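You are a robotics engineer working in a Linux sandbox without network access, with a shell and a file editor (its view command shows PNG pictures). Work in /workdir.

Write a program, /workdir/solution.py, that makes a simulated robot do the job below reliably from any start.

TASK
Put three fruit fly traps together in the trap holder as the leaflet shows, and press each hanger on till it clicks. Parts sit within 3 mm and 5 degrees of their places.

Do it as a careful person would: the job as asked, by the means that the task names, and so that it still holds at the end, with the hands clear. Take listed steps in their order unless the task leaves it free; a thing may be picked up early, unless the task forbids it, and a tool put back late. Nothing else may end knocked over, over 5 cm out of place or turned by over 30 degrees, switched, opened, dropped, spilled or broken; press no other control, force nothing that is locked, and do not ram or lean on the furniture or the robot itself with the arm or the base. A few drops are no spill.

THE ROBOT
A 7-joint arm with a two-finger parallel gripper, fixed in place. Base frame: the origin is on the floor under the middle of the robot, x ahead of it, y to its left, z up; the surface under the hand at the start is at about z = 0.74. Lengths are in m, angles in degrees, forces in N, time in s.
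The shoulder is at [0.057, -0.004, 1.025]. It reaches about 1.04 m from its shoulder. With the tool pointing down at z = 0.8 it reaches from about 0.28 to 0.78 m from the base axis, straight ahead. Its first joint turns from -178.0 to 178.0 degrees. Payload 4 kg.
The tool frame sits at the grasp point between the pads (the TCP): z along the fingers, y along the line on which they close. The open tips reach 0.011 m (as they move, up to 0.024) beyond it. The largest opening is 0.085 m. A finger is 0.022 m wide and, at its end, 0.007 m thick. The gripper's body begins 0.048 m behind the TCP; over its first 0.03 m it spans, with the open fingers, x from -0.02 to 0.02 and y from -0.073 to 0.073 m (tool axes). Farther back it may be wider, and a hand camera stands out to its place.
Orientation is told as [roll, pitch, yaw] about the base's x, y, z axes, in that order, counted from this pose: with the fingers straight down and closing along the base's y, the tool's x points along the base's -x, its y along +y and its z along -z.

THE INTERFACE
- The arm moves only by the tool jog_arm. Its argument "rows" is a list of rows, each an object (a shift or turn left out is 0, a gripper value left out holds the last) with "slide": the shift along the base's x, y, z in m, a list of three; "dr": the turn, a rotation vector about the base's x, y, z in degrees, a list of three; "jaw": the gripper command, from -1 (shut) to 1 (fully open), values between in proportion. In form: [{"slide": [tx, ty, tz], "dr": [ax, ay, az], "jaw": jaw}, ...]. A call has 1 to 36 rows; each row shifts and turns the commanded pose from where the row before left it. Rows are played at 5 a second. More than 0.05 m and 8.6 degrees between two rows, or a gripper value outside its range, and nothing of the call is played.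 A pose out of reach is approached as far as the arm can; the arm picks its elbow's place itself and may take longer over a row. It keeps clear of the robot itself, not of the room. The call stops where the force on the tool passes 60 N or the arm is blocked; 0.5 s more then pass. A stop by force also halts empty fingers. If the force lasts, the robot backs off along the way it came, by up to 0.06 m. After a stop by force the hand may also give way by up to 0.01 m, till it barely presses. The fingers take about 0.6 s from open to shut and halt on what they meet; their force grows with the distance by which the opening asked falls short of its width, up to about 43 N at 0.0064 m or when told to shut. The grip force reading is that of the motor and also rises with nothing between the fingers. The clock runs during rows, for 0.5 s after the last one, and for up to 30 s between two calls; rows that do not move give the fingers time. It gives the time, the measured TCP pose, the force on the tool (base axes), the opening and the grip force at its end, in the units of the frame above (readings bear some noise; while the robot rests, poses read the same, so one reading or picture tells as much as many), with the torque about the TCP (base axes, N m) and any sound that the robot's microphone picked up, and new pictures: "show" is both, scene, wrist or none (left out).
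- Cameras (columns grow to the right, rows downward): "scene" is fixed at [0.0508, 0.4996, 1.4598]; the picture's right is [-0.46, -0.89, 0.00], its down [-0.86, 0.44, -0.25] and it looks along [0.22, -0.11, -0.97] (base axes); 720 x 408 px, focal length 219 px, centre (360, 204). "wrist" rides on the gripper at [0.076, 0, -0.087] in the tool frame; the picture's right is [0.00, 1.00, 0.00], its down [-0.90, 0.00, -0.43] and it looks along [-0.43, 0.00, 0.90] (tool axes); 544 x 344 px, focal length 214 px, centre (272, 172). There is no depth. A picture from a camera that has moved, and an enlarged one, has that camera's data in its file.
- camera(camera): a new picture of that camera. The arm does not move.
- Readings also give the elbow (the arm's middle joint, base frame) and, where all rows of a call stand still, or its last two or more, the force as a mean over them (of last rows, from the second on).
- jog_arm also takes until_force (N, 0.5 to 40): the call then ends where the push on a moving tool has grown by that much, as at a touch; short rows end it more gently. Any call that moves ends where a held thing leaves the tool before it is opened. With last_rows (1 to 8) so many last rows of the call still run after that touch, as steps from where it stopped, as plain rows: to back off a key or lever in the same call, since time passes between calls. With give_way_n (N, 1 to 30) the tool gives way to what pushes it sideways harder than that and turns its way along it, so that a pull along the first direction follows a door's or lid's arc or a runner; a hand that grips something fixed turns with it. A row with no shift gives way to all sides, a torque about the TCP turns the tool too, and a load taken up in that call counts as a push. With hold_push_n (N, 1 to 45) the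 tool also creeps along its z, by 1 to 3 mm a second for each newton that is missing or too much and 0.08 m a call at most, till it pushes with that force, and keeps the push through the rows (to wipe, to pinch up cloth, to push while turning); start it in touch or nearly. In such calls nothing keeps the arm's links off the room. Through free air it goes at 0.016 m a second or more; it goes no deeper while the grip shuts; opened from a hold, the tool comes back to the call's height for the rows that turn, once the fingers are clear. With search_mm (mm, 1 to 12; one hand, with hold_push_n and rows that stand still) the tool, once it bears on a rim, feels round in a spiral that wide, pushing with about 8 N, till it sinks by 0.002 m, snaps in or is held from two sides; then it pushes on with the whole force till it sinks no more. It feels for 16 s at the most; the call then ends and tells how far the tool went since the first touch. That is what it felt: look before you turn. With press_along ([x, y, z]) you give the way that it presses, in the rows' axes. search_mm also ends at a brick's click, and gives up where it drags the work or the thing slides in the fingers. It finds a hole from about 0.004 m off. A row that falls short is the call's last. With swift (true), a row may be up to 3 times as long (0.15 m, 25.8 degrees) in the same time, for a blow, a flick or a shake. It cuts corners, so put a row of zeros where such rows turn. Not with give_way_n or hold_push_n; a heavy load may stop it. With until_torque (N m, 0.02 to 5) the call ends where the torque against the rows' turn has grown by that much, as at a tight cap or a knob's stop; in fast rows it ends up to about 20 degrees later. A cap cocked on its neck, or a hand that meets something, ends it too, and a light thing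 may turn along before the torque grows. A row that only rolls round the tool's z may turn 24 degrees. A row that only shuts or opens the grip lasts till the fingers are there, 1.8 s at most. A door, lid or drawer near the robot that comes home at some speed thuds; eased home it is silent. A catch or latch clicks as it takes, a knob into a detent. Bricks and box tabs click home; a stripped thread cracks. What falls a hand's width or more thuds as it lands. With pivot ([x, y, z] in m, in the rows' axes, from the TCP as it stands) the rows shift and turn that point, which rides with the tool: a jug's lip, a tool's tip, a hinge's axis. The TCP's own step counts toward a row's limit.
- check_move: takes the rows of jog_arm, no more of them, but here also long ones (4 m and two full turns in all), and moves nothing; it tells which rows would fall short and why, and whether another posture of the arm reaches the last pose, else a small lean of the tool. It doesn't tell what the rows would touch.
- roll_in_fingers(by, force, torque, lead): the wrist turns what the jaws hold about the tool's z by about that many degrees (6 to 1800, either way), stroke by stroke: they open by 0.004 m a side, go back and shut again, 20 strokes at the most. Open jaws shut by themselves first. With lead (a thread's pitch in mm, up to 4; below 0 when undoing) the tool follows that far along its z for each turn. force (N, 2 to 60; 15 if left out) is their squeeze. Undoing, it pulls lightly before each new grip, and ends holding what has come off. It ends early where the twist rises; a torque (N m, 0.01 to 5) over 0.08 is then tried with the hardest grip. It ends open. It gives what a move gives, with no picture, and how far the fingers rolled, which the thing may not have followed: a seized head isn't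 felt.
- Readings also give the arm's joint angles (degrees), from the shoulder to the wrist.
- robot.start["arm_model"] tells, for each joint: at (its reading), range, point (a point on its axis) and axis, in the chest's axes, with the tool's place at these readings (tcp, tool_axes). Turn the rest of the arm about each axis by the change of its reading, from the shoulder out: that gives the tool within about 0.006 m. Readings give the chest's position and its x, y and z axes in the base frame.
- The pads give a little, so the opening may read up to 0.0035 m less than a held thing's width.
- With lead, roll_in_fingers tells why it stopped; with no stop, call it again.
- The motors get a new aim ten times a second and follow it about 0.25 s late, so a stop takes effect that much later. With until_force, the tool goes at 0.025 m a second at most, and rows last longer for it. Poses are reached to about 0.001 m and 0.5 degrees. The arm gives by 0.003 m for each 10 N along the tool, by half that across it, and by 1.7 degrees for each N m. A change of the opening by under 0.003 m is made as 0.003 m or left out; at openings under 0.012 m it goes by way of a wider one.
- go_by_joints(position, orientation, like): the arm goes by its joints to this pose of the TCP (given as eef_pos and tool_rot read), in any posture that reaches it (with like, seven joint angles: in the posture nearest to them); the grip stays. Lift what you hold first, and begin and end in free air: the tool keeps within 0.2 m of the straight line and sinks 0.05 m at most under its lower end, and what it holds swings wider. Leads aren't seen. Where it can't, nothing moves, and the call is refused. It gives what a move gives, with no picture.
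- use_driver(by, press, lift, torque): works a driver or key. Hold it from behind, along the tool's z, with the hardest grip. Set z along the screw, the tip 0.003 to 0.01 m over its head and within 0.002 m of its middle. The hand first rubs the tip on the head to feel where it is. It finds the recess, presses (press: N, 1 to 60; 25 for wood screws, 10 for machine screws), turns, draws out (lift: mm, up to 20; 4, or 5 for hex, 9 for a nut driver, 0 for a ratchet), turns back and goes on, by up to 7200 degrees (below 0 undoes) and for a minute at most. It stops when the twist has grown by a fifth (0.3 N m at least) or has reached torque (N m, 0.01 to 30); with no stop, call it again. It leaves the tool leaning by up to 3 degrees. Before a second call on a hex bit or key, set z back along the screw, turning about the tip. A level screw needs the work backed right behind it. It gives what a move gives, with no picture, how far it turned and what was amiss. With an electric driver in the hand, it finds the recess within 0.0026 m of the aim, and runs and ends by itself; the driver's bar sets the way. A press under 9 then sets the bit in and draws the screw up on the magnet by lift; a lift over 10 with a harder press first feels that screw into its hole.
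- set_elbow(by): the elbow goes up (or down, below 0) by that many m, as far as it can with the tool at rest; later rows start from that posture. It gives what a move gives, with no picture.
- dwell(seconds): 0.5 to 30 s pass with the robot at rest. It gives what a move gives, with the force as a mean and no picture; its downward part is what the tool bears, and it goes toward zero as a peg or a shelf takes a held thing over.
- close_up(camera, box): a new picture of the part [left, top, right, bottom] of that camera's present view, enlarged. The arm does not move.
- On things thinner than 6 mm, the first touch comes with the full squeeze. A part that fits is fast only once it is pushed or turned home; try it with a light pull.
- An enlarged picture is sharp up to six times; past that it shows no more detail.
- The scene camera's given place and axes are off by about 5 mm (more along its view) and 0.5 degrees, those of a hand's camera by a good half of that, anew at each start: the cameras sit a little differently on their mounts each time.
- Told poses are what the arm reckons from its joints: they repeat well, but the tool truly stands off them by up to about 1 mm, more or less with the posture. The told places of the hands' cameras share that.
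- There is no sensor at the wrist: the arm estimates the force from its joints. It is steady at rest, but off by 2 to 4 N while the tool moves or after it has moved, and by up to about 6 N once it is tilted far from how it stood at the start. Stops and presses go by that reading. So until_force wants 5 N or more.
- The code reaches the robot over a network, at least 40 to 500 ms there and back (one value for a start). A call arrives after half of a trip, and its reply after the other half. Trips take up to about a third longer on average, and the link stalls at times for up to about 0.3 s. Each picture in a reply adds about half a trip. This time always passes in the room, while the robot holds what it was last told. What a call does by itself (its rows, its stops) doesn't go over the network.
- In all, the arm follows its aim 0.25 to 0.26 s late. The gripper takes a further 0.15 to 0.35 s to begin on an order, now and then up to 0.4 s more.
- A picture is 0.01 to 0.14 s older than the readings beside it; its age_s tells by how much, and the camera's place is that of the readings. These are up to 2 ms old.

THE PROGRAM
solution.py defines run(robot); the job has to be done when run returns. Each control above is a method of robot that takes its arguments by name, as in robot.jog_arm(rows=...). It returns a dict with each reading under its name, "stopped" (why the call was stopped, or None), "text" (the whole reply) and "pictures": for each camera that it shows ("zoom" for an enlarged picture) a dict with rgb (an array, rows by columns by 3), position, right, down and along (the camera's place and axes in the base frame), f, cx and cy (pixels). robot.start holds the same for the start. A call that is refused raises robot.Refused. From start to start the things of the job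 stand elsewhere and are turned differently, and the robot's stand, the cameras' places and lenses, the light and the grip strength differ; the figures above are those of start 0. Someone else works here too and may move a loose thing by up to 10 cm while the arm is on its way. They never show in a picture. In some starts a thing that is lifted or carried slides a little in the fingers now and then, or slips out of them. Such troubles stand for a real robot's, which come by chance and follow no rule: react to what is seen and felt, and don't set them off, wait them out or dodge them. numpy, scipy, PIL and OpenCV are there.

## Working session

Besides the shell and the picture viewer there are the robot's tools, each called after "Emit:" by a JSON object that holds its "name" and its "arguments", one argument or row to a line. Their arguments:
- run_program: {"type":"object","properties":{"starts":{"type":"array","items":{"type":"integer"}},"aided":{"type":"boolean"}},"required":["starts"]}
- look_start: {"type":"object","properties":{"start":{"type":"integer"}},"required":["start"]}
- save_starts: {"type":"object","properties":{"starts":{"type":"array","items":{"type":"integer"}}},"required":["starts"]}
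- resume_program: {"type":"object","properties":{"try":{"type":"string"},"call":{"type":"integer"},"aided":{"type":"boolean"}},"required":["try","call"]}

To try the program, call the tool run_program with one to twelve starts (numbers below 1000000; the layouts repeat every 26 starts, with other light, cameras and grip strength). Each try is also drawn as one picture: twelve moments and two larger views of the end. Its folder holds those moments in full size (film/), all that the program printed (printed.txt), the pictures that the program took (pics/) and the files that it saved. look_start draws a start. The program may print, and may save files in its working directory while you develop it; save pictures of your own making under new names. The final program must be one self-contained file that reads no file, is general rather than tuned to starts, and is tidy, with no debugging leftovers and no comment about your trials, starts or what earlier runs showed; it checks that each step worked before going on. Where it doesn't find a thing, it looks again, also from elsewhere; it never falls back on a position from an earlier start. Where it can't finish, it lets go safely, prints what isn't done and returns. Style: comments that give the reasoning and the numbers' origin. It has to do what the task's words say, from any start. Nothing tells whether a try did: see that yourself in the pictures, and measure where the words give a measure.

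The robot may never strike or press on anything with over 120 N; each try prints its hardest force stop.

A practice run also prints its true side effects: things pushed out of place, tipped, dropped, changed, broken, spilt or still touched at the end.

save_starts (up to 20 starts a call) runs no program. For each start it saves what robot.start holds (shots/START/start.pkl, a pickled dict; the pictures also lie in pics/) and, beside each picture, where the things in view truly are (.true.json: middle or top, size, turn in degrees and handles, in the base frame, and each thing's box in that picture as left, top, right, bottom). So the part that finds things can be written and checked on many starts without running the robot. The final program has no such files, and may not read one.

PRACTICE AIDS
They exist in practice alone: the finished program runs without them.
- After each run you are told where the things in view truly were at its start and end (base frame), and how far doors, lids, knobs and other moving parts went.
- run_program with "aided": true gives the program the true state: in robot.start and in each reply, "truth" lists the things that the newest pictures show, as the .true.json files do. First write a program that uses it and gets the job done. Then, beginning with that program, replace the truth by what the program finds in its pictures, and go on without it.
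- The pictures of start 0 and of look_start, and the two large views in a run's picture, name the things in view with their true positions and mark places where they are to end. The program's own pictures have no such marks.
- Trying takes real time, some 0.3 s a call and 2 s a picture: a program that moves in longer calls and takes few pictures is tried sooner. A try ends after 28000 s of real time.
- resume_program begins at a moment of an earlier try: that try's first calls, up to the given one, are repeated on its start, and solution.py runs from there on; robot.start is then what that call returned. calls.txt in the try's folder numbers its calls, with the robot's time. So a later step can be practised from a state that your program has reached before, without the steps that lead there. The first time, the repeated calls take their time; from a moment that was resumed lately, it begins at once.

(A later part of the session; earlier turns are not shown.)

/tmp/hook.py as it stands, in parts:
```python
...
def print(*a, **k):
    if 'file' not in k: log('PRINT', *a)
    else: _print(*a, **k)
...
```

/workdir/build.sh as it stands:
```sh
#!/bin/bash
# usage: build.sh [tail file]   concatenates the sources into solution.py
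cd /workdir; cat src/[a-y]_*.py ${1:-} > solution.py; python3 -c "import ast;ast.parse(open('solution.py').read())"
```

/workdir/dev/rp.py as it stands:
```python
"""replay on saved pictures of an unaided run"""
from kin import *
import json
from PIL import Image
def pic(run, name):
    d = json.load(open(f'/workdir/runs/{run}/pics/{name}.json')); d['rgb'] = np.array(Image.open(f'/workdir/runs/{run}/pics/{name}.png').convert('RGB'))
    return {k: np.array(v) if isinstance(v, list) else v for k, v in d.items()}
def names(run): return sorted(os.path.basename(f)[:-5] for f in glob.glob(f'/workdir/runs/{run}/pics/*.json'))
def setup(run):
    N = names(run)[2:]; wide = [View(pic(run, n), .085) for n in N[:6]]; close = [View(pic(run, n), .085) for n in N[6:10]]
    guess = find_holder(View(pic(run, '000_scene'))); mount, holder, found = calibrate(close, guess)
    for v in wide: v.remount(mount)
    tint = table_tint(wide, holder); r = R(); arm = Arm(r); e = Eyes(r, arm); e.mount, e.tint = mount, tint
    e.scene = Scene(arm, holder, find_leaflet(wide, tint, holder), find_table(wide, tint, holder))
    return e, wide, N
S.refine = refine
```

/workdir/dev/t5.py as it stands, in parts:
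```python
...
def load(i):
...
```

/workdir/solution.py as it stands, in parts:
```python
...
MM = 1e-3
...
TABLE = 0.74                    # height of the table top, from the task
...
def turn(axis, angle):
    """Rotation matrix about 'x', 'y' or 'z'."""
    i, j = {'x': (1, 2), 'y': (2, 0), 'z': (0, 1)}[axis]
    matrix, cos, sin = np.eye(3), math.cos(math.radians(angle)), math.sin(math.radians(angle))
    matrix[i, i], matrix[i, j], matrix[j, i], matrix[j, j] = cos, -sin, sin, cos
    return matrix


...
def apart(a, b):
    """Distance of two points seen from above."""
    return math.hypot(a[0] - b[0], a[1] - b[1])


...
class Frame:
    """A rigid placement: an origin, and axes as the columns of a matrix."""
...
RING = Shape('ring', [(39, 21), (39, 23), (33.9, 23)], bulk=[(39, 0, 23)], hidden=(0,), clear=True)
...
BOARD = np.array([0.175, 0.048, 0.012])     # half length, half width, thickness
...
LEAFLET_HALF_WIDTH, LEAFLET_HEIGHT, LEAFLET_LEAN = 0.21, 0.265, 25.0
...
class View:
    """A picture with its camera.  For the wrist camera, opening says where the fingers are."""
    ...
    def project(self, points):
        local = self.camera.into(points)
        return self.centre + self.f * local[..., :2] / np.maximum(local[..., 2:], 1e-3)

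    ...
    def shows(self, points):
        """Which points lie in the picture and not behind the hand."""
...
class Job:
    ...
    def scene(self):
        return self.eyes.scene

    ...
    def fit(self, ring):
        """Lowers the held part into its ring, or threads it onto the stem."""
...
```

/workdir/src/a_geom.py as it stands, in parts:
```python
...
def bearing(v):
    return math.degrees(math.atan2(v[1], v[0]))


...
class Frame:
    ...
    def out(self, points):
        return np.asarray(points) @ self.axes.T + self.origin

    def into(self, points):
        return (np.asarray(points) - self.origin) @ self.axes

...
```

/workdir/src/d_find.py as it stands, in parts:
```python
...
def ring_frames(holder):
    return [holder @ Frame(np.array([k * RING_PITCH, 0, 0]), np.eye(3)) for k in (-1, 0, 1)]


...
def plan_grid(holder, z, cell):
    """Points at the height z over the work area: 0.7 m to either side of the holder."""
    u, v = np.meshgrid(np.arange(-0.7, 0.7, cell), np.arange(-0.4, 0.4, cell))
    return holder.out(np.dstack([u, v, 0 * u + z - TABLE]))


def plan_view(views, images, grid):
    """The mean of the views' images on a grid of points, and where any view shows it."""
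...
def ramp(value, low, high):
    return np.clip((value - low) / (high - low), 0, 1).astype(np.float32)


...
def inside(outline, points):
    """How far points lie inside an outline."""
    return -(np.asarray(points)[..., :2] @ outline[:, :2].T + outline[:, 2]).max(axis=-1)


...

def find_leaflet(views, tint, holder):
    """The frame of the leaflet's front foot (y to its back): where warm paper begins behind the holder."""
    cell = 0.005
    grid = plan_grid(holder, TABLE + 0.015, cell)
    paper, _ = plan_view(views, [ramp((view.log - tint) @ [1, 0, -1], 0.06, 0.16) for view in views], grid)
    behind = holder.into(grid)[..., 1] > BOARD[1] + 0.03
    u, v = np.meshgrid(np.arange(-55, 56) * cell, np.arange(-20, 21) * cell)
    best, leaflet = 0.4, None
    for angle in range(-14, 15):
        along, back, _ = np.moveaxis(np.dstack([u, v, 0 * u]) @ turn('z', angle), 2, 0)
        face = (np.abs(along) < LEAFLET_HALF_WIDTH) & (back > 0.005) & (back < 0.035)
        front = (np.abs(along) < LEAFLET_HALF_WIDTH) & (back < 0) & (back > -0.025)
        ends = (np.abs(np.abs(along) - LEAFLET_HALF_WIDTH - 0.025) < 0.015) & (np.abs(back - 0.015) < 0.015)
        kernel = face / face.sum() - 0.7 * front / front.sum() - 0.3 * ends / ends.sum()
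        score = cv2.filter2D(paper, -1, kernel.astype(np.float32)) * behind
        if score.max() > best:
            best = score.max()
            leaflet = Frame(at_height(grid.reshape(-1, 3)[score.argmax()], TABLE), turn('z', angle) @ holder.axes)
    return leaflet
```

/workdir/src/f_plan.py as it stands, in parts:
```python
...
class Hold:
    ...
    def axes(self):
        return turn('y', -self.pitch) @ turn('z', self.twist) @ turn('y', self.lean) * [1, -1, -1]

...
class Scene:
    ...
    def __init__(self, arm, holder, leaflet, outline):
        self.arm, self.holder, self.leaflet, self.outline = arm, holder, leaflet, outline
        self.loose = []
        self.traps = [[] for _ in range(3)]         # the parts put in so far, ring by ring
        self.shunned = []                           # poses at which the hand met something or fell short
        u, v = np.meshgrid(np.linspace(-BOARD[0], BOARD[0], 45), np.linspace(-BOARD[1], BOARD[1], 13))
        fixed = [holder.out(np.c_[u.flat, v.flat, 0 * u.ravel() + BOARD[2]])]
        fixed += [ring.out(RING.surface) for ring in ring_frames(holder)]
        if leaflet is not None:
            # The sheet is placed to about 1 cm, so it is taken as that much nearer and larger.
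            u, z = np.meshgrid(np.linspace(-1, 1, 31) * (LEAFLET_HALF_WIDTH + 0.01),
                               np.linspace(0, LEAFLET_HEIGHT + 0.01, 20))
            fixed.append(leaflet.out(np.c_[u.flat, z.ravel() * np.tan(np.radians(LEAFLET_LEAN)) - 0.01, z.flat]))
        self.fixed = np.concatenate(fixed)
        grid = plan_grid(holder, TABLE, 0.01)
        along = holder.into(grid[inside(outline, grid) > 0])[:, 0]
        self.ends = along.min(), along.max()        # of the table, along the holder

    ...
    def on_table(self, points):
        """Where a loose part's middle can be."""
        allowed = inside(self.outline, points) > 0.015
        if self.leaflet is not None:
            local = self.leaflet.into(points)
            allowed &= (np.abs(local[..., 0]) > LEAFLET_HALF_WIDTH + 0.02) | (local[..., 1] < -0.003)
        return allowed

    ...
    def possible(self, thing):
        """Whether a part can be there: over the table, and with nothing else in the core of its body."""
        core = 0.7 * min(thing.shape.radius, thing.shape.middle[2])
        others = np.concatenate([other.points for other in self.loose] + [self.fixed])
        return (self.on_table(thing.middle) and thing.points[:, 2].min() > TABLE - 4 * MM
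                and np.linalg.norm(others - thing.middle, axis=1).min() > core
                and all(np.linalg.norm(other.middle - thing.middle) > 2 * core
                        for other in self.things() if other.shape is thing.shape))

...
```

View /workdir/m1.png

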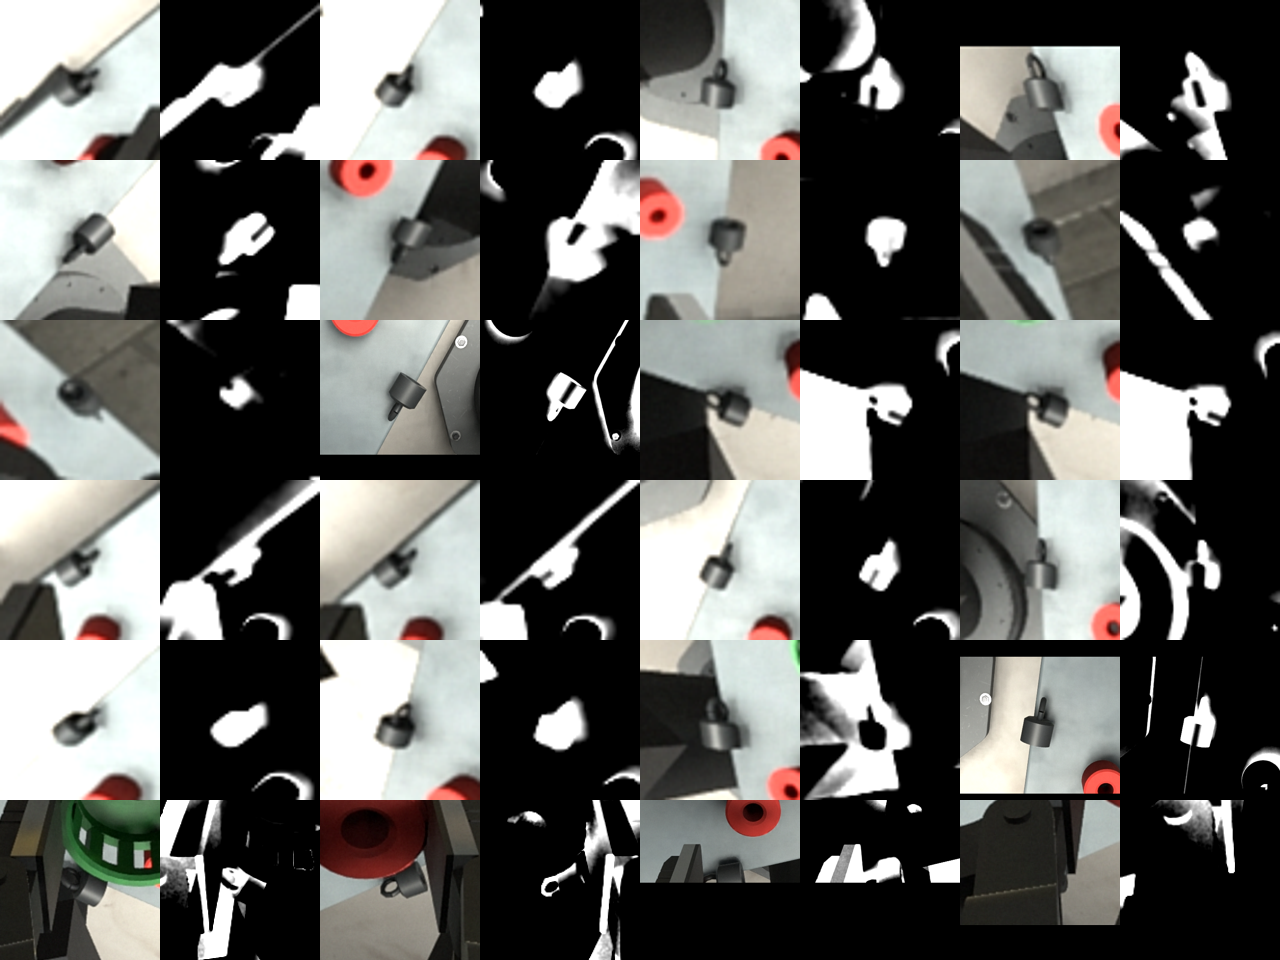

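View /workdir/m2.png

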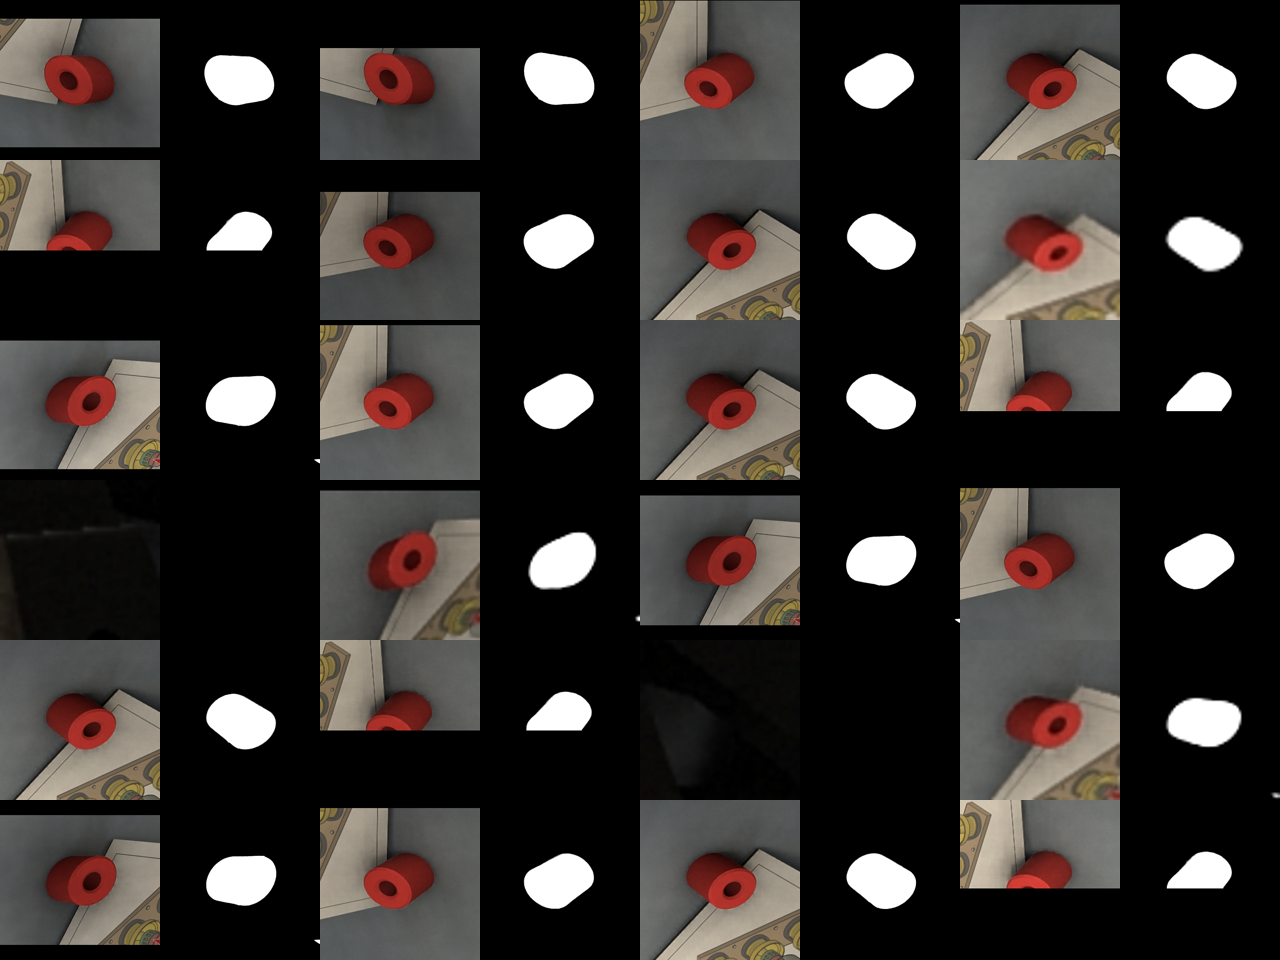

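```bash
cd /workdir/dev && export OMP_NUM_THREADS=1 && grep -h -o '{"name": "leaflet[^}]*}' ../shots/*/pics/*.true.json | sort | uniq | head -8; cat > u26.py <<'E'
from rp import *
T = {228: ([.804, .013], -92), 212: ([.695, .504], -40), 214: ([.821, -.008], -88), 215: ([.662, .531], -51), 216: ([.62, .604], -56), 208: None, 25: None, 229: None, 209: None, 210: None, 211: None, 213: None}
im = Image.new('RGB', (1500, 880)); keep = {}
for k, (s, t) in enumerate(T.items()):
    e, wide, N = setup(f'035_start{s}'); sc = e.scene; lf = sc.leaflet
    keep[s] = (e.mount, e.tint, (sc.holder.origin, sc.holder.axes), t)
    if t: print(s, 'true middle in est. frame', lf.into(np.r_[t[0], .873]) * 100, 'angle', round(bearing(lf.axes[:, 0]) - t[1], 1), 'rel', sc.holder.into(lf.origin) * 100)
    u, v = np.meshgrid(np.arange(-.25, .25, .001), np.arange(.1, -.11, -.001)); g = lf.out(np.dstack([u, v, 0 * u]))
    a = np.dstack([plan_view(wide, [w.rgb[..., c].astype(np.float32) for w in wide], g)[0] for c in range(3)]).astype(np.uint8); a[100, ::4] = (255, 0, 0); a[::4, [40, 460]] = (255, 0, 0)
    im.paste(Image.fromarray(a), (500 * (k % 3), 220 * (k // 3)))
im.save('../m1.png'); pickle.dump(keep, open('/tmp/keep.pkl', 'wb'))
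E
time python u26.py
```

```text
{"name": "leaflet", "centre": [0.641, 0.601, 0.873], "size": [0.42, 0.193, 0.265], "yaw": -41.0, "tilt": 0, "foot_top_z": [0.74, 1.005], "box": [0, 191, 280, 408]}
{"name": "leaflet", "centre": [0.641, 0.601, 0.873], "size": [0.42, 0.193, 0.265], "yaw": -41.0, "tilt": 0, "foot_top_z": [0.74, 1.005], "box": [116, 299, 368, 408]}
{"name": "leaflet", "centre": [0.641, 0.601, 0.873], "size": [0.42, 0.193, 0.265], "yaw": -41.0, "tilt": 0, "foot_top_z": [0.74, 1.005], "box": [306, 146, 544, 344]}
{"name": "leaflet", "centre": [0.641, 0.601, 0.873], "size": [0.42, 0.193, 0.265], "yaw": -41.0, "tilt": 0, "foot_top_z": [0.74, 1.005], "box": [323, 87, 544, 344]}
{"name": "leaflet", "centre": [0.662, 0.531, 0.873], "size": [0.42, 0.193, 0.265], "yaw": -51.0, "tilt": 0, "foot_top_z": [0.74, 1.005], "box": [261, 197, 544, 344]}
{"name": "leaflet", "centre": [0.662, 0.531, 0.873], "size": [0.42, 0.193, 0.265], "yaw": -51.0, "tilt": 0, "foot_top_z": [0.74, 1.005], "box": [469, 56, 644, 213]}
{"name": "leaflet", "centre": [0.695, 0.504, 0.873], "size": [0.42, 0.193, 0.265], "yaw": -40.0, "tilt": 0, "foot_top_z": [0.74, 1.005], "box": [262, 200, 481, 344]}
{"name": "leaflet", "centre": [0.695, 0.504, 0.873], "size": [0.42, 0.193, 0.265], "yaw": -40.0, "tilt": 0, "foot_top_z": [0.74, 1.005], "box": [350, 93, 463, 240]}
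228 true middle in est. frame [ 0.41  9.92 13.3 ] angle -0.0 rel [-7.  16.5  0. ]
212 true middle in est. frame [ 0.42 10.36 13.3 ] angle -0.0 rel [ 9.  15.5  0. ]
214 true middle in est. frame [-0.14 10.07 13.3 ] angle -2.0 rel [ 6. 18.  0.]
215 true middle in est. frame [-0.28 10.39 13.3 ] angle 0.0 rel [ 8.5 15.   0. ]
216 true middle in est. frame [ 0.49 10.28 13.3 ] angle 1.1 rel [ 4.  17.5  0. ]
real	1m26.869s
user	1m25.506s
sys	0m1.589s
```

View /workdir/m1.png

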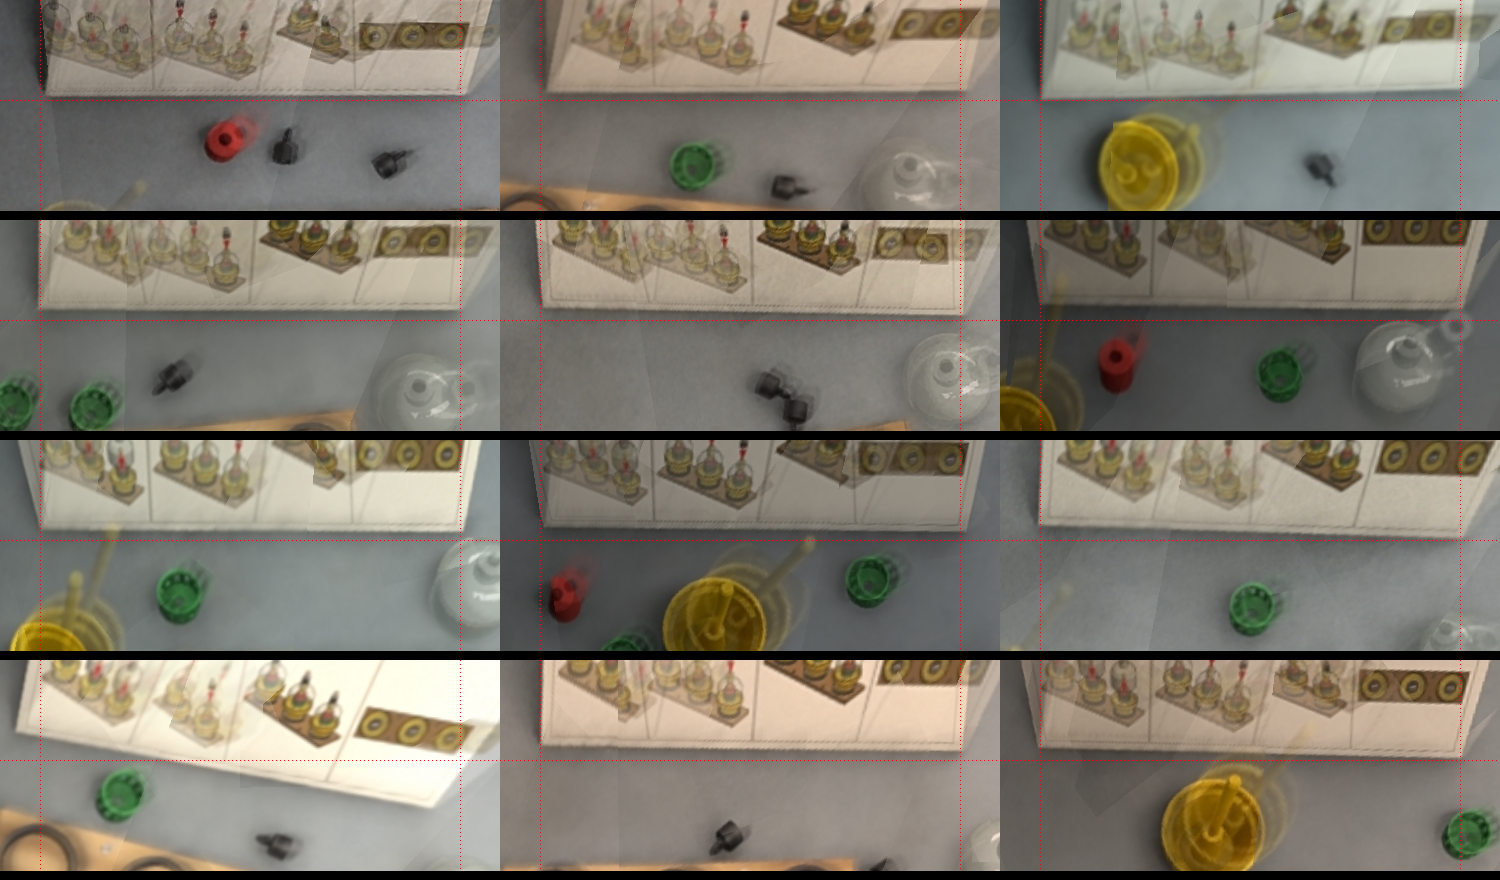

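```bash
cd /workdir && export OMP_NUM_THREADS=1 && python - <<'E'
p='src/d_find.py'; s=open(p).read()
i=s.index('def find_leaflet(')
s=s[:i]+'''def fit_foot(plan, grid, holder, depth, allowed):
    """(step, frame) of the line as long as the leaflet at which a plan view steps up most, over this depth."""
    cell = apart(grid[0, 0], grid[0, 1])
    u, v = np.meshgrid(*(np.arange(-count, count + 1) * cell for count in (int(0.26 / cell), int(0.1 / cell))))
    fits = []
    for angle in np.arange(-14, 14.1, 0.5):
        along, back, _ = np.moveaxis(np.dstack([u, v, 0 * u]) @ turn('z', angle), 2, 0)
        past = np.abs(along) - LEAFLET_HALF_WIDTH
        behind, before = (back > 0) & (back < depth), (back < 0) & (back > -depth)
        face, front, ends = behind & (past < 0), before & (past < 0), behind & (past > 0) & (past < 0.03)
        kernel = face / face.sum() - 0.8 * front / front.sum() - 0.2 * ends / ends.sum()
        steps = cv2.filter2D(plan, -1, kernel.astype(np.float32)) * allowed
        fits.append((steps.max(), Frame(grid.reshape(-1, 3)[steps.argmax()], turn('z', angle) @ holder.axes)))
    return max(fits, key=lambda fit: fit[0])


def find_leaflet(views, tint, holder):
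    """The frame of the leaflet's front foot (y to its back), or None.

    The sheet is warmer than the table, which tells it, and lighter, which places its foot to about 2 mm.
    """
    grid = plan_grid(holder, TABLE, 2 * MM)
    warmth, _ = plan_view(views, [ramp((view.log - tint) @ [1, 0, -1], 0.06, 0.16) for view in views], grid)
    step, rough = fit_foot(warmth, grid, holder, 0.03, holder.into(grid)[..., 1] > BOARD[1] + 0.03)
    if step < 0.4:
        return None
    light, _ = plan_view(views, [view.log.min(axis=2) for view in views], grid)
    return fit_foot(light, grid, holder, 6 * MM, np.linalg.norm(grid - rough.origin, axis=2) < 0.04)[1]
'''
open(p,'w').write(s)
p='src/f_plan.py'; s=open(p).read()
old=s[s.index("        fixed = [holder.out(np.c_[u.flat"):s.index("        grid = plan_grid(holder, TABLE, 0.01)")]
new='''        board = holder.out(np.c_[u.flat, v.flat, 0 * u.ravel() + BOARD[2]])
        self.fixed = self.on_holder = np.concatenate([board] + [ring.out(RING.surface) for ring in ring_frames(holder)])
        if leaflet is not None:
            # For safety the sheet is taken as 1 cm larger, 5 mm nearer and 2 degrees steeper than it is.
            u, z = np.meshgrid(np.linspace(-1, 1, 41) * (LEAFLET_HALF_WIDTH + 0.01),
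                               np.linspace(0, LEAFLET_HEIGHT + 0.01, 24))
            back = z.ravel() * math.tan(math.radians(LEAFLET_LEAN - 2)) - 5 * MM
            self.fixed = np.r_[self.on_holder, leaflet.out(np.c_[u.flat, back, z.flat])]
'''
s=s.replace(old,new)
s=s.replace('''        """Where a loose part's middle can be."""
        allowed = inside(self.outline, points) > 0.015
''','''        """Where a loose part's middle can be: right up to the table's edge, which is known to about 5 mm."""
        allowed = inside(self.outline, points) > -6 * MM
''')
s=s.replace("(np.abs(local[..., 0]) > LEAFLET_HALF_WIDTH + 0.02) | (local[..., 1] < -0.003)","(np.abs(local[..., 0]) > LEAFLET_HALF_WIDTH) | (local[..., 1] < 0)")
s=s.replace("for other in self.loose] + [self.fixed])","for other in self.loose] + [self.on_holder])")
open(p,'w').write(s)
E
./build.sh; awk 'length>120' solution.py; cp solution.py /tmp/kin/; cp old/v7/solution.py solution.py; cd dev; cat > u27.py <<'E'
from rp import *
import time
keep = pickle.load(open('/tmp/keep.pkl', 'rb'))
im = Image.new('RGB', (1500, 880)); im2 = Image.new('RGB', (1632, 1032))
for k, (s, (mount, tint, h, t)) in enumerate(keep.items()):
    run = f'035_start{s}'; wide = [View(pic(run, n), .085, mount) for n in names(run)[2:8]]; t0 = time.time()
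    lf = find_leaflet(wide, tint, Frame(*h))
    if t: print(s, 'true middle in est. frame', lf.into(np.r_[t[0], .873]) * 100, 'angle', round(bearing(lf.axes[:, 0]) - t[1], 1), time.time() - t0)
    u, v = np.meshgrid(np.arange(-.25, .25, .001), np.arange(.1, -.11, -.001)); g = lf.out(np.dstack([u, v, 0 * u]))
    a = np.dstack([plan_view(wide, [w.rgb[..., c].astype(np.float32) for w in wide], g)[0] for c in range(3)]).astype(np.uint8); a[100, ::4] = (255, 0, 0); a[::4, [40, 460]] = (255, 0, 0)
    im.paste(Image.fromarray(a), (500 * (k % 3), 220 * (k // 3)))
    if k < 9:
        z = np.linspace(0, .265, 40); P = lambda lean: lf.out(np.concatenate([np.c_[0 * z + x, z * np.tan(np.radians(lean)), z] for x in (-.21, .21)] + [np.c_[np.linspace(-.21, .21, 40), 0 * z + .265 * np.tan(np.radians(lean)), 0 * z + .265]]))
        w = max(wide, key=lambda w: w.shows(P(25)).sum()); a = w.rgb.copy()
        for lean, c in ((25, (255, 0, 0)), (20, (0, 0, 255))):
            for x, y in np.round(w.project(P(lean)[w.shows(P(lean))])).astype(int): a[y:y + 2, x:x + 2] = c
        im2.paste(Image.fromarray(a), (544 * (k % 3), 344 * (k // 3)))
im.save('../m1.png'); im2.save('../m2.png')
E
SOL=/tmp/kin python u27.py
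```

```text
228 true middle in est. frame [-0.37  9.39 13.3 ] angle -0.0 10.454564094543457
212 true middle in est. frame [ 0.03  9.5  13.3 ] angle 0.5 9.692492961883545
214 true middle in est. frame [-0.29  9.48 13.3 ] angle -0.5 10.0411856174469
215 true middle in est. frame [-0.87  9.32 13.3 ] angle 0.0 8.957792043685913
216 true middle in est. frame [ 0.09  9.33 13.3 ] angle 0.1 9.479120254516602
```

View /workdir/m1.png

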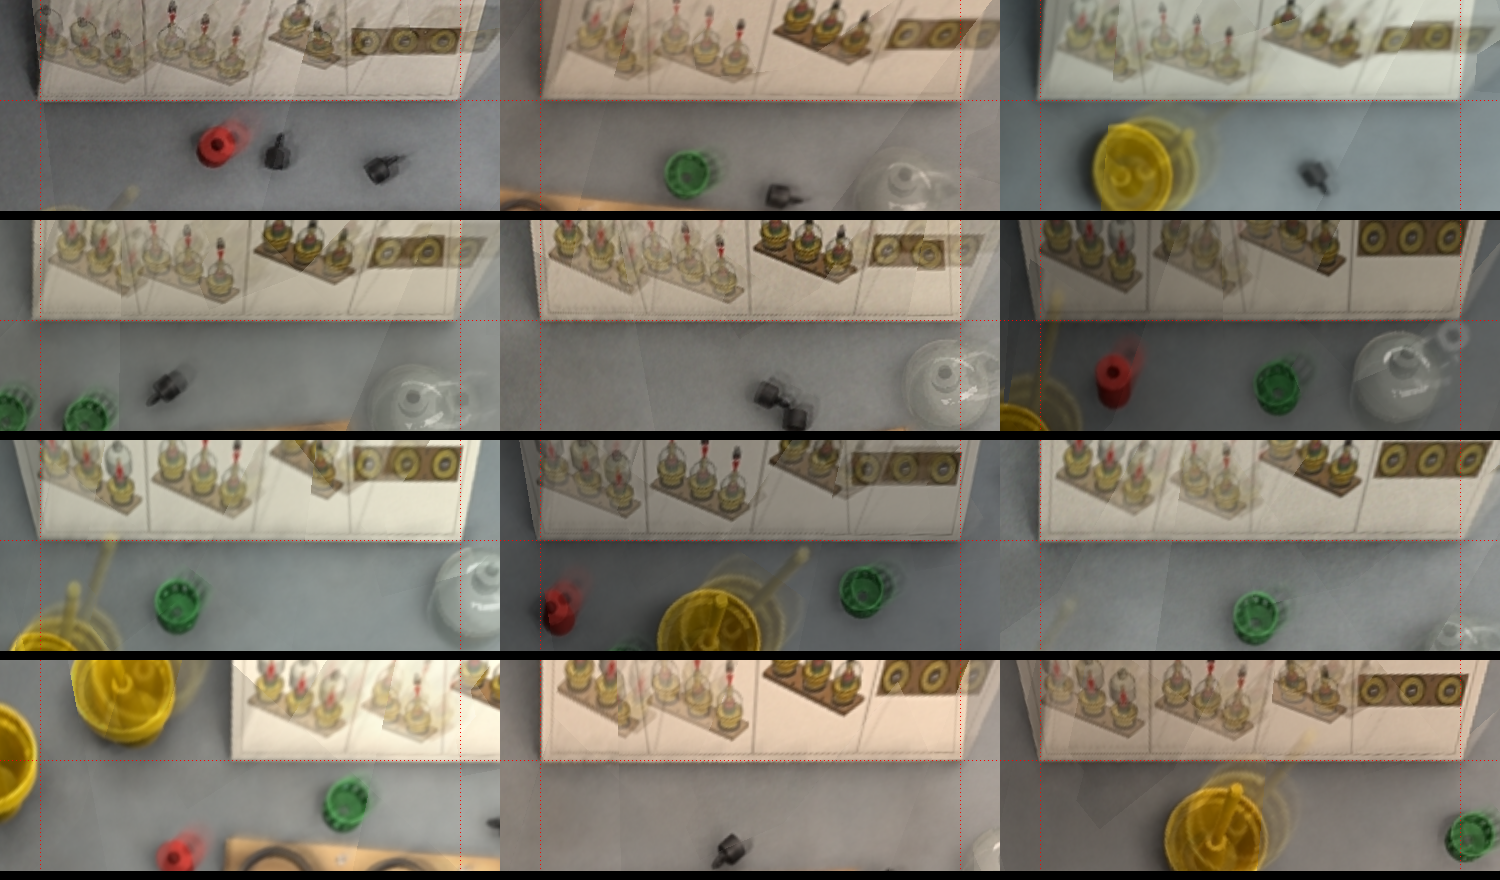

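View /workdir/m2.png

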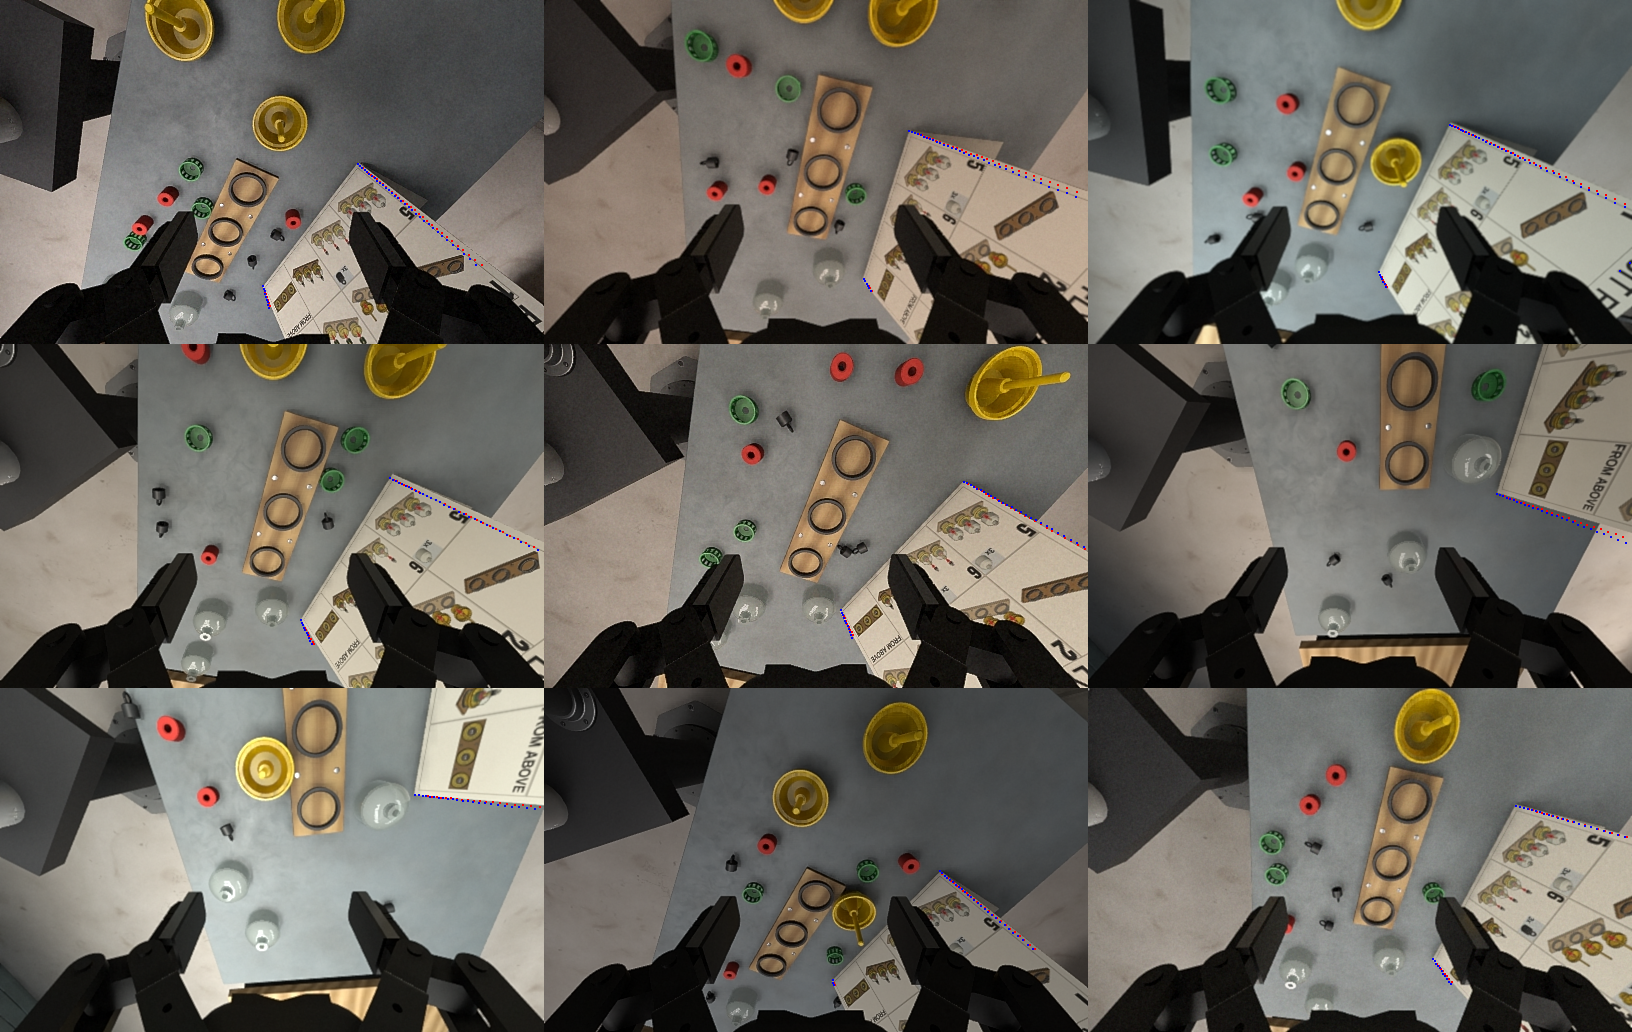

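```bash
cd /workdir && export OMP_NUM_THREADS=1 && python - <<'E'
p='src/d_find.py'; s=open(p).read()
i=s.index('def find_leaflet(')
s=s[:i]+'''def find_leaflet(views, tint, holder):
    """The frame of the leaflet's front foot (y to its back), or None.

    The sheet is warmer than the table or else white with glare, which tells it.
    It is also lighter, which places its foot to about 2 mm.
    """
    grid = plan_grid(holder, TABLE, 2 * MM)
    paper = [np.maximum(ramp((view.log - tint) @ [1, 0, -1], 0.06, 0.16), view.rgb.max(axis=2) > 250) for view in views]
    behind = holder.into(grid)[..., 1] > BOARD[1] + 0.03
    step, rough = fit_foot(plan_view(views, paper, grid)[0], grid, holder, 0.03, behind)
    if step < 0.4:
        return None
    light, _ = plan_view(views, [view.log.min(axis=2) for view in views], grid)
    near = (np.abs(rough.into(grid)[..., :2]) < [LEAFLET_HALF_WIDTH, 0.04]).all(axis=2)
    return fit_foot(light, grid, holder, 6 * MM, behind & near)[1]
'''
open(p,'w').write(s)
E
./build.sh; awk 'length>120' solution.py; cp solution.py /tmp/kin/; cp old/v7/solution.py solution.py; cd dev; cat > u28.py <<'E'
from rp import *
part = int(sys.argv[1]); keep = pickle.load(open('/tmp/keep.pkl', 'rb'))
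runs = [f'035_start{s}' for s in keep] if part == 0 else [f'033_start{s}' for s in range(13, 25)]
im = Image.new('RGB', (1500, 480)); _ff = S.fit_foot; got = []
def ff(*a): r = _ff(*a); got.append(r); return r
S.fit_foot = ff
for k, run in enumerate(runs):
    if part == 0:
        mount, tint, h, t = keep[int(run[9:])]; wide = [View(pic(run, n), .085, mount) for n in names(run)[2:8]]; lf = find_leaflet(wide, tint, Frame(*h))
    else: e, wide, _ = setup(run); lf = e.scene.leaflet
    print(run, f'steps {got[-2][0]:.2f} {got[-1][0]:.2f} rough', lf.into(got[-2][1].origin) * 100)
    u, v = np.meshgrid(np.arange(-.25, .25, .001), np.arange(.05, -.06, -.001)); g = lf.out(np.dstack([u, v, 0 * u]))
    a = np.dstack([plan_view(wide, [w.rgb[..., c].astype(np.float32) for w in wide], g)[0] for c in range(3)]).astype(np.uint8); a[50, ::4] = (255, 0, 0); a[::4, [40, 460]] = (255, 0, 0)
    im.paste(Image.fromarray(a), (500 * (k % 3), 120 * (k // 3)))
im.save(f'/tmp/p{part}.png')
E
(SOL=/tmp/kin python u28.py 0 > /tmp/a.txt &); SOL=/tmp/kin python u28.py 1; cat /tmp/a.txt; python -c "
from PIL import Image
im=Image.new('RGB',(1500,960)); im.paste(Image.open('/tmp/p0.png'),(0,0)); im.paste(Image.open('/tmp/p1.png'),(0,480)); im.save('/workdir/m1.png')"
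```

```text
033_start13 steps 0.69 0.23 rough [-0.6  -0.02  0.  ]
033_start14 steps 0.62 0.32 rough [0.41 0.18 0.  ]
033_start15 steps 0.64 0.35 rough [-0.22  0.18  0.  ]
033_start16 steps 0.69 0.34 rough [5.61 0.09 0.  ]
033_start17 steps 0.73 0.39 rough [12.6   0.13  0.  ]
033_start18 steps 0.62 0.25 rough [-0.39  0.21  0.  ]
033_start19 steps 0.62 0.35 rough [0. 0. 0.]
033_start20 steps 0.65 0.27 rough [-0.21  0.19  0.  ]
033_start21 steps 0.68 0.33 rough [-0.61  0.16  0.  ]
033_start22 steps 0.70 0.36 rough [-0.2  0.2  0. ]
033_start23 steps 0.62 0.31 rough [10.09  0.26  0.  ]
033_start24 steps 0.69 0.27 rough [-0.22  0.18  0.  ]
035_start228 steps 0.67 0.27 rough [-0.21  0.19  0.  ]
035_start212 steps 0.61 0.26 rough [0.02 0.2  0.  ]
035_start214 steps 0.66 0.31 rough [-0.19  0.41  0.  ]
035_start215 steps 0.64 0.28 rough [14.49 -4.11  0.  ]
035_start216 steps 0.65 0.31 rough [13.88 -3.04  0.  ]
035_start208 steps 0.68 0.29 rough [-0.01  0.2   0.  ]
035_start25 steps 0.66 0.34 rough [0. 0. 0.]
035_start229 steps 0.74 0.27 rough [-0.21  0.19  0.  ]
035_start209 steps 0.62 0.31 rough [21.  -0.2  0. ]
035_start210 steps 0.75 0.30 rough [20.86  0.33  0.  ]
035_start211 steps 0.63 0.30 rough [12.18 -2.42  0.  ]
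035_start213 steps 0.63 0.31 rough [-0.01  0.2   0.  ]
```

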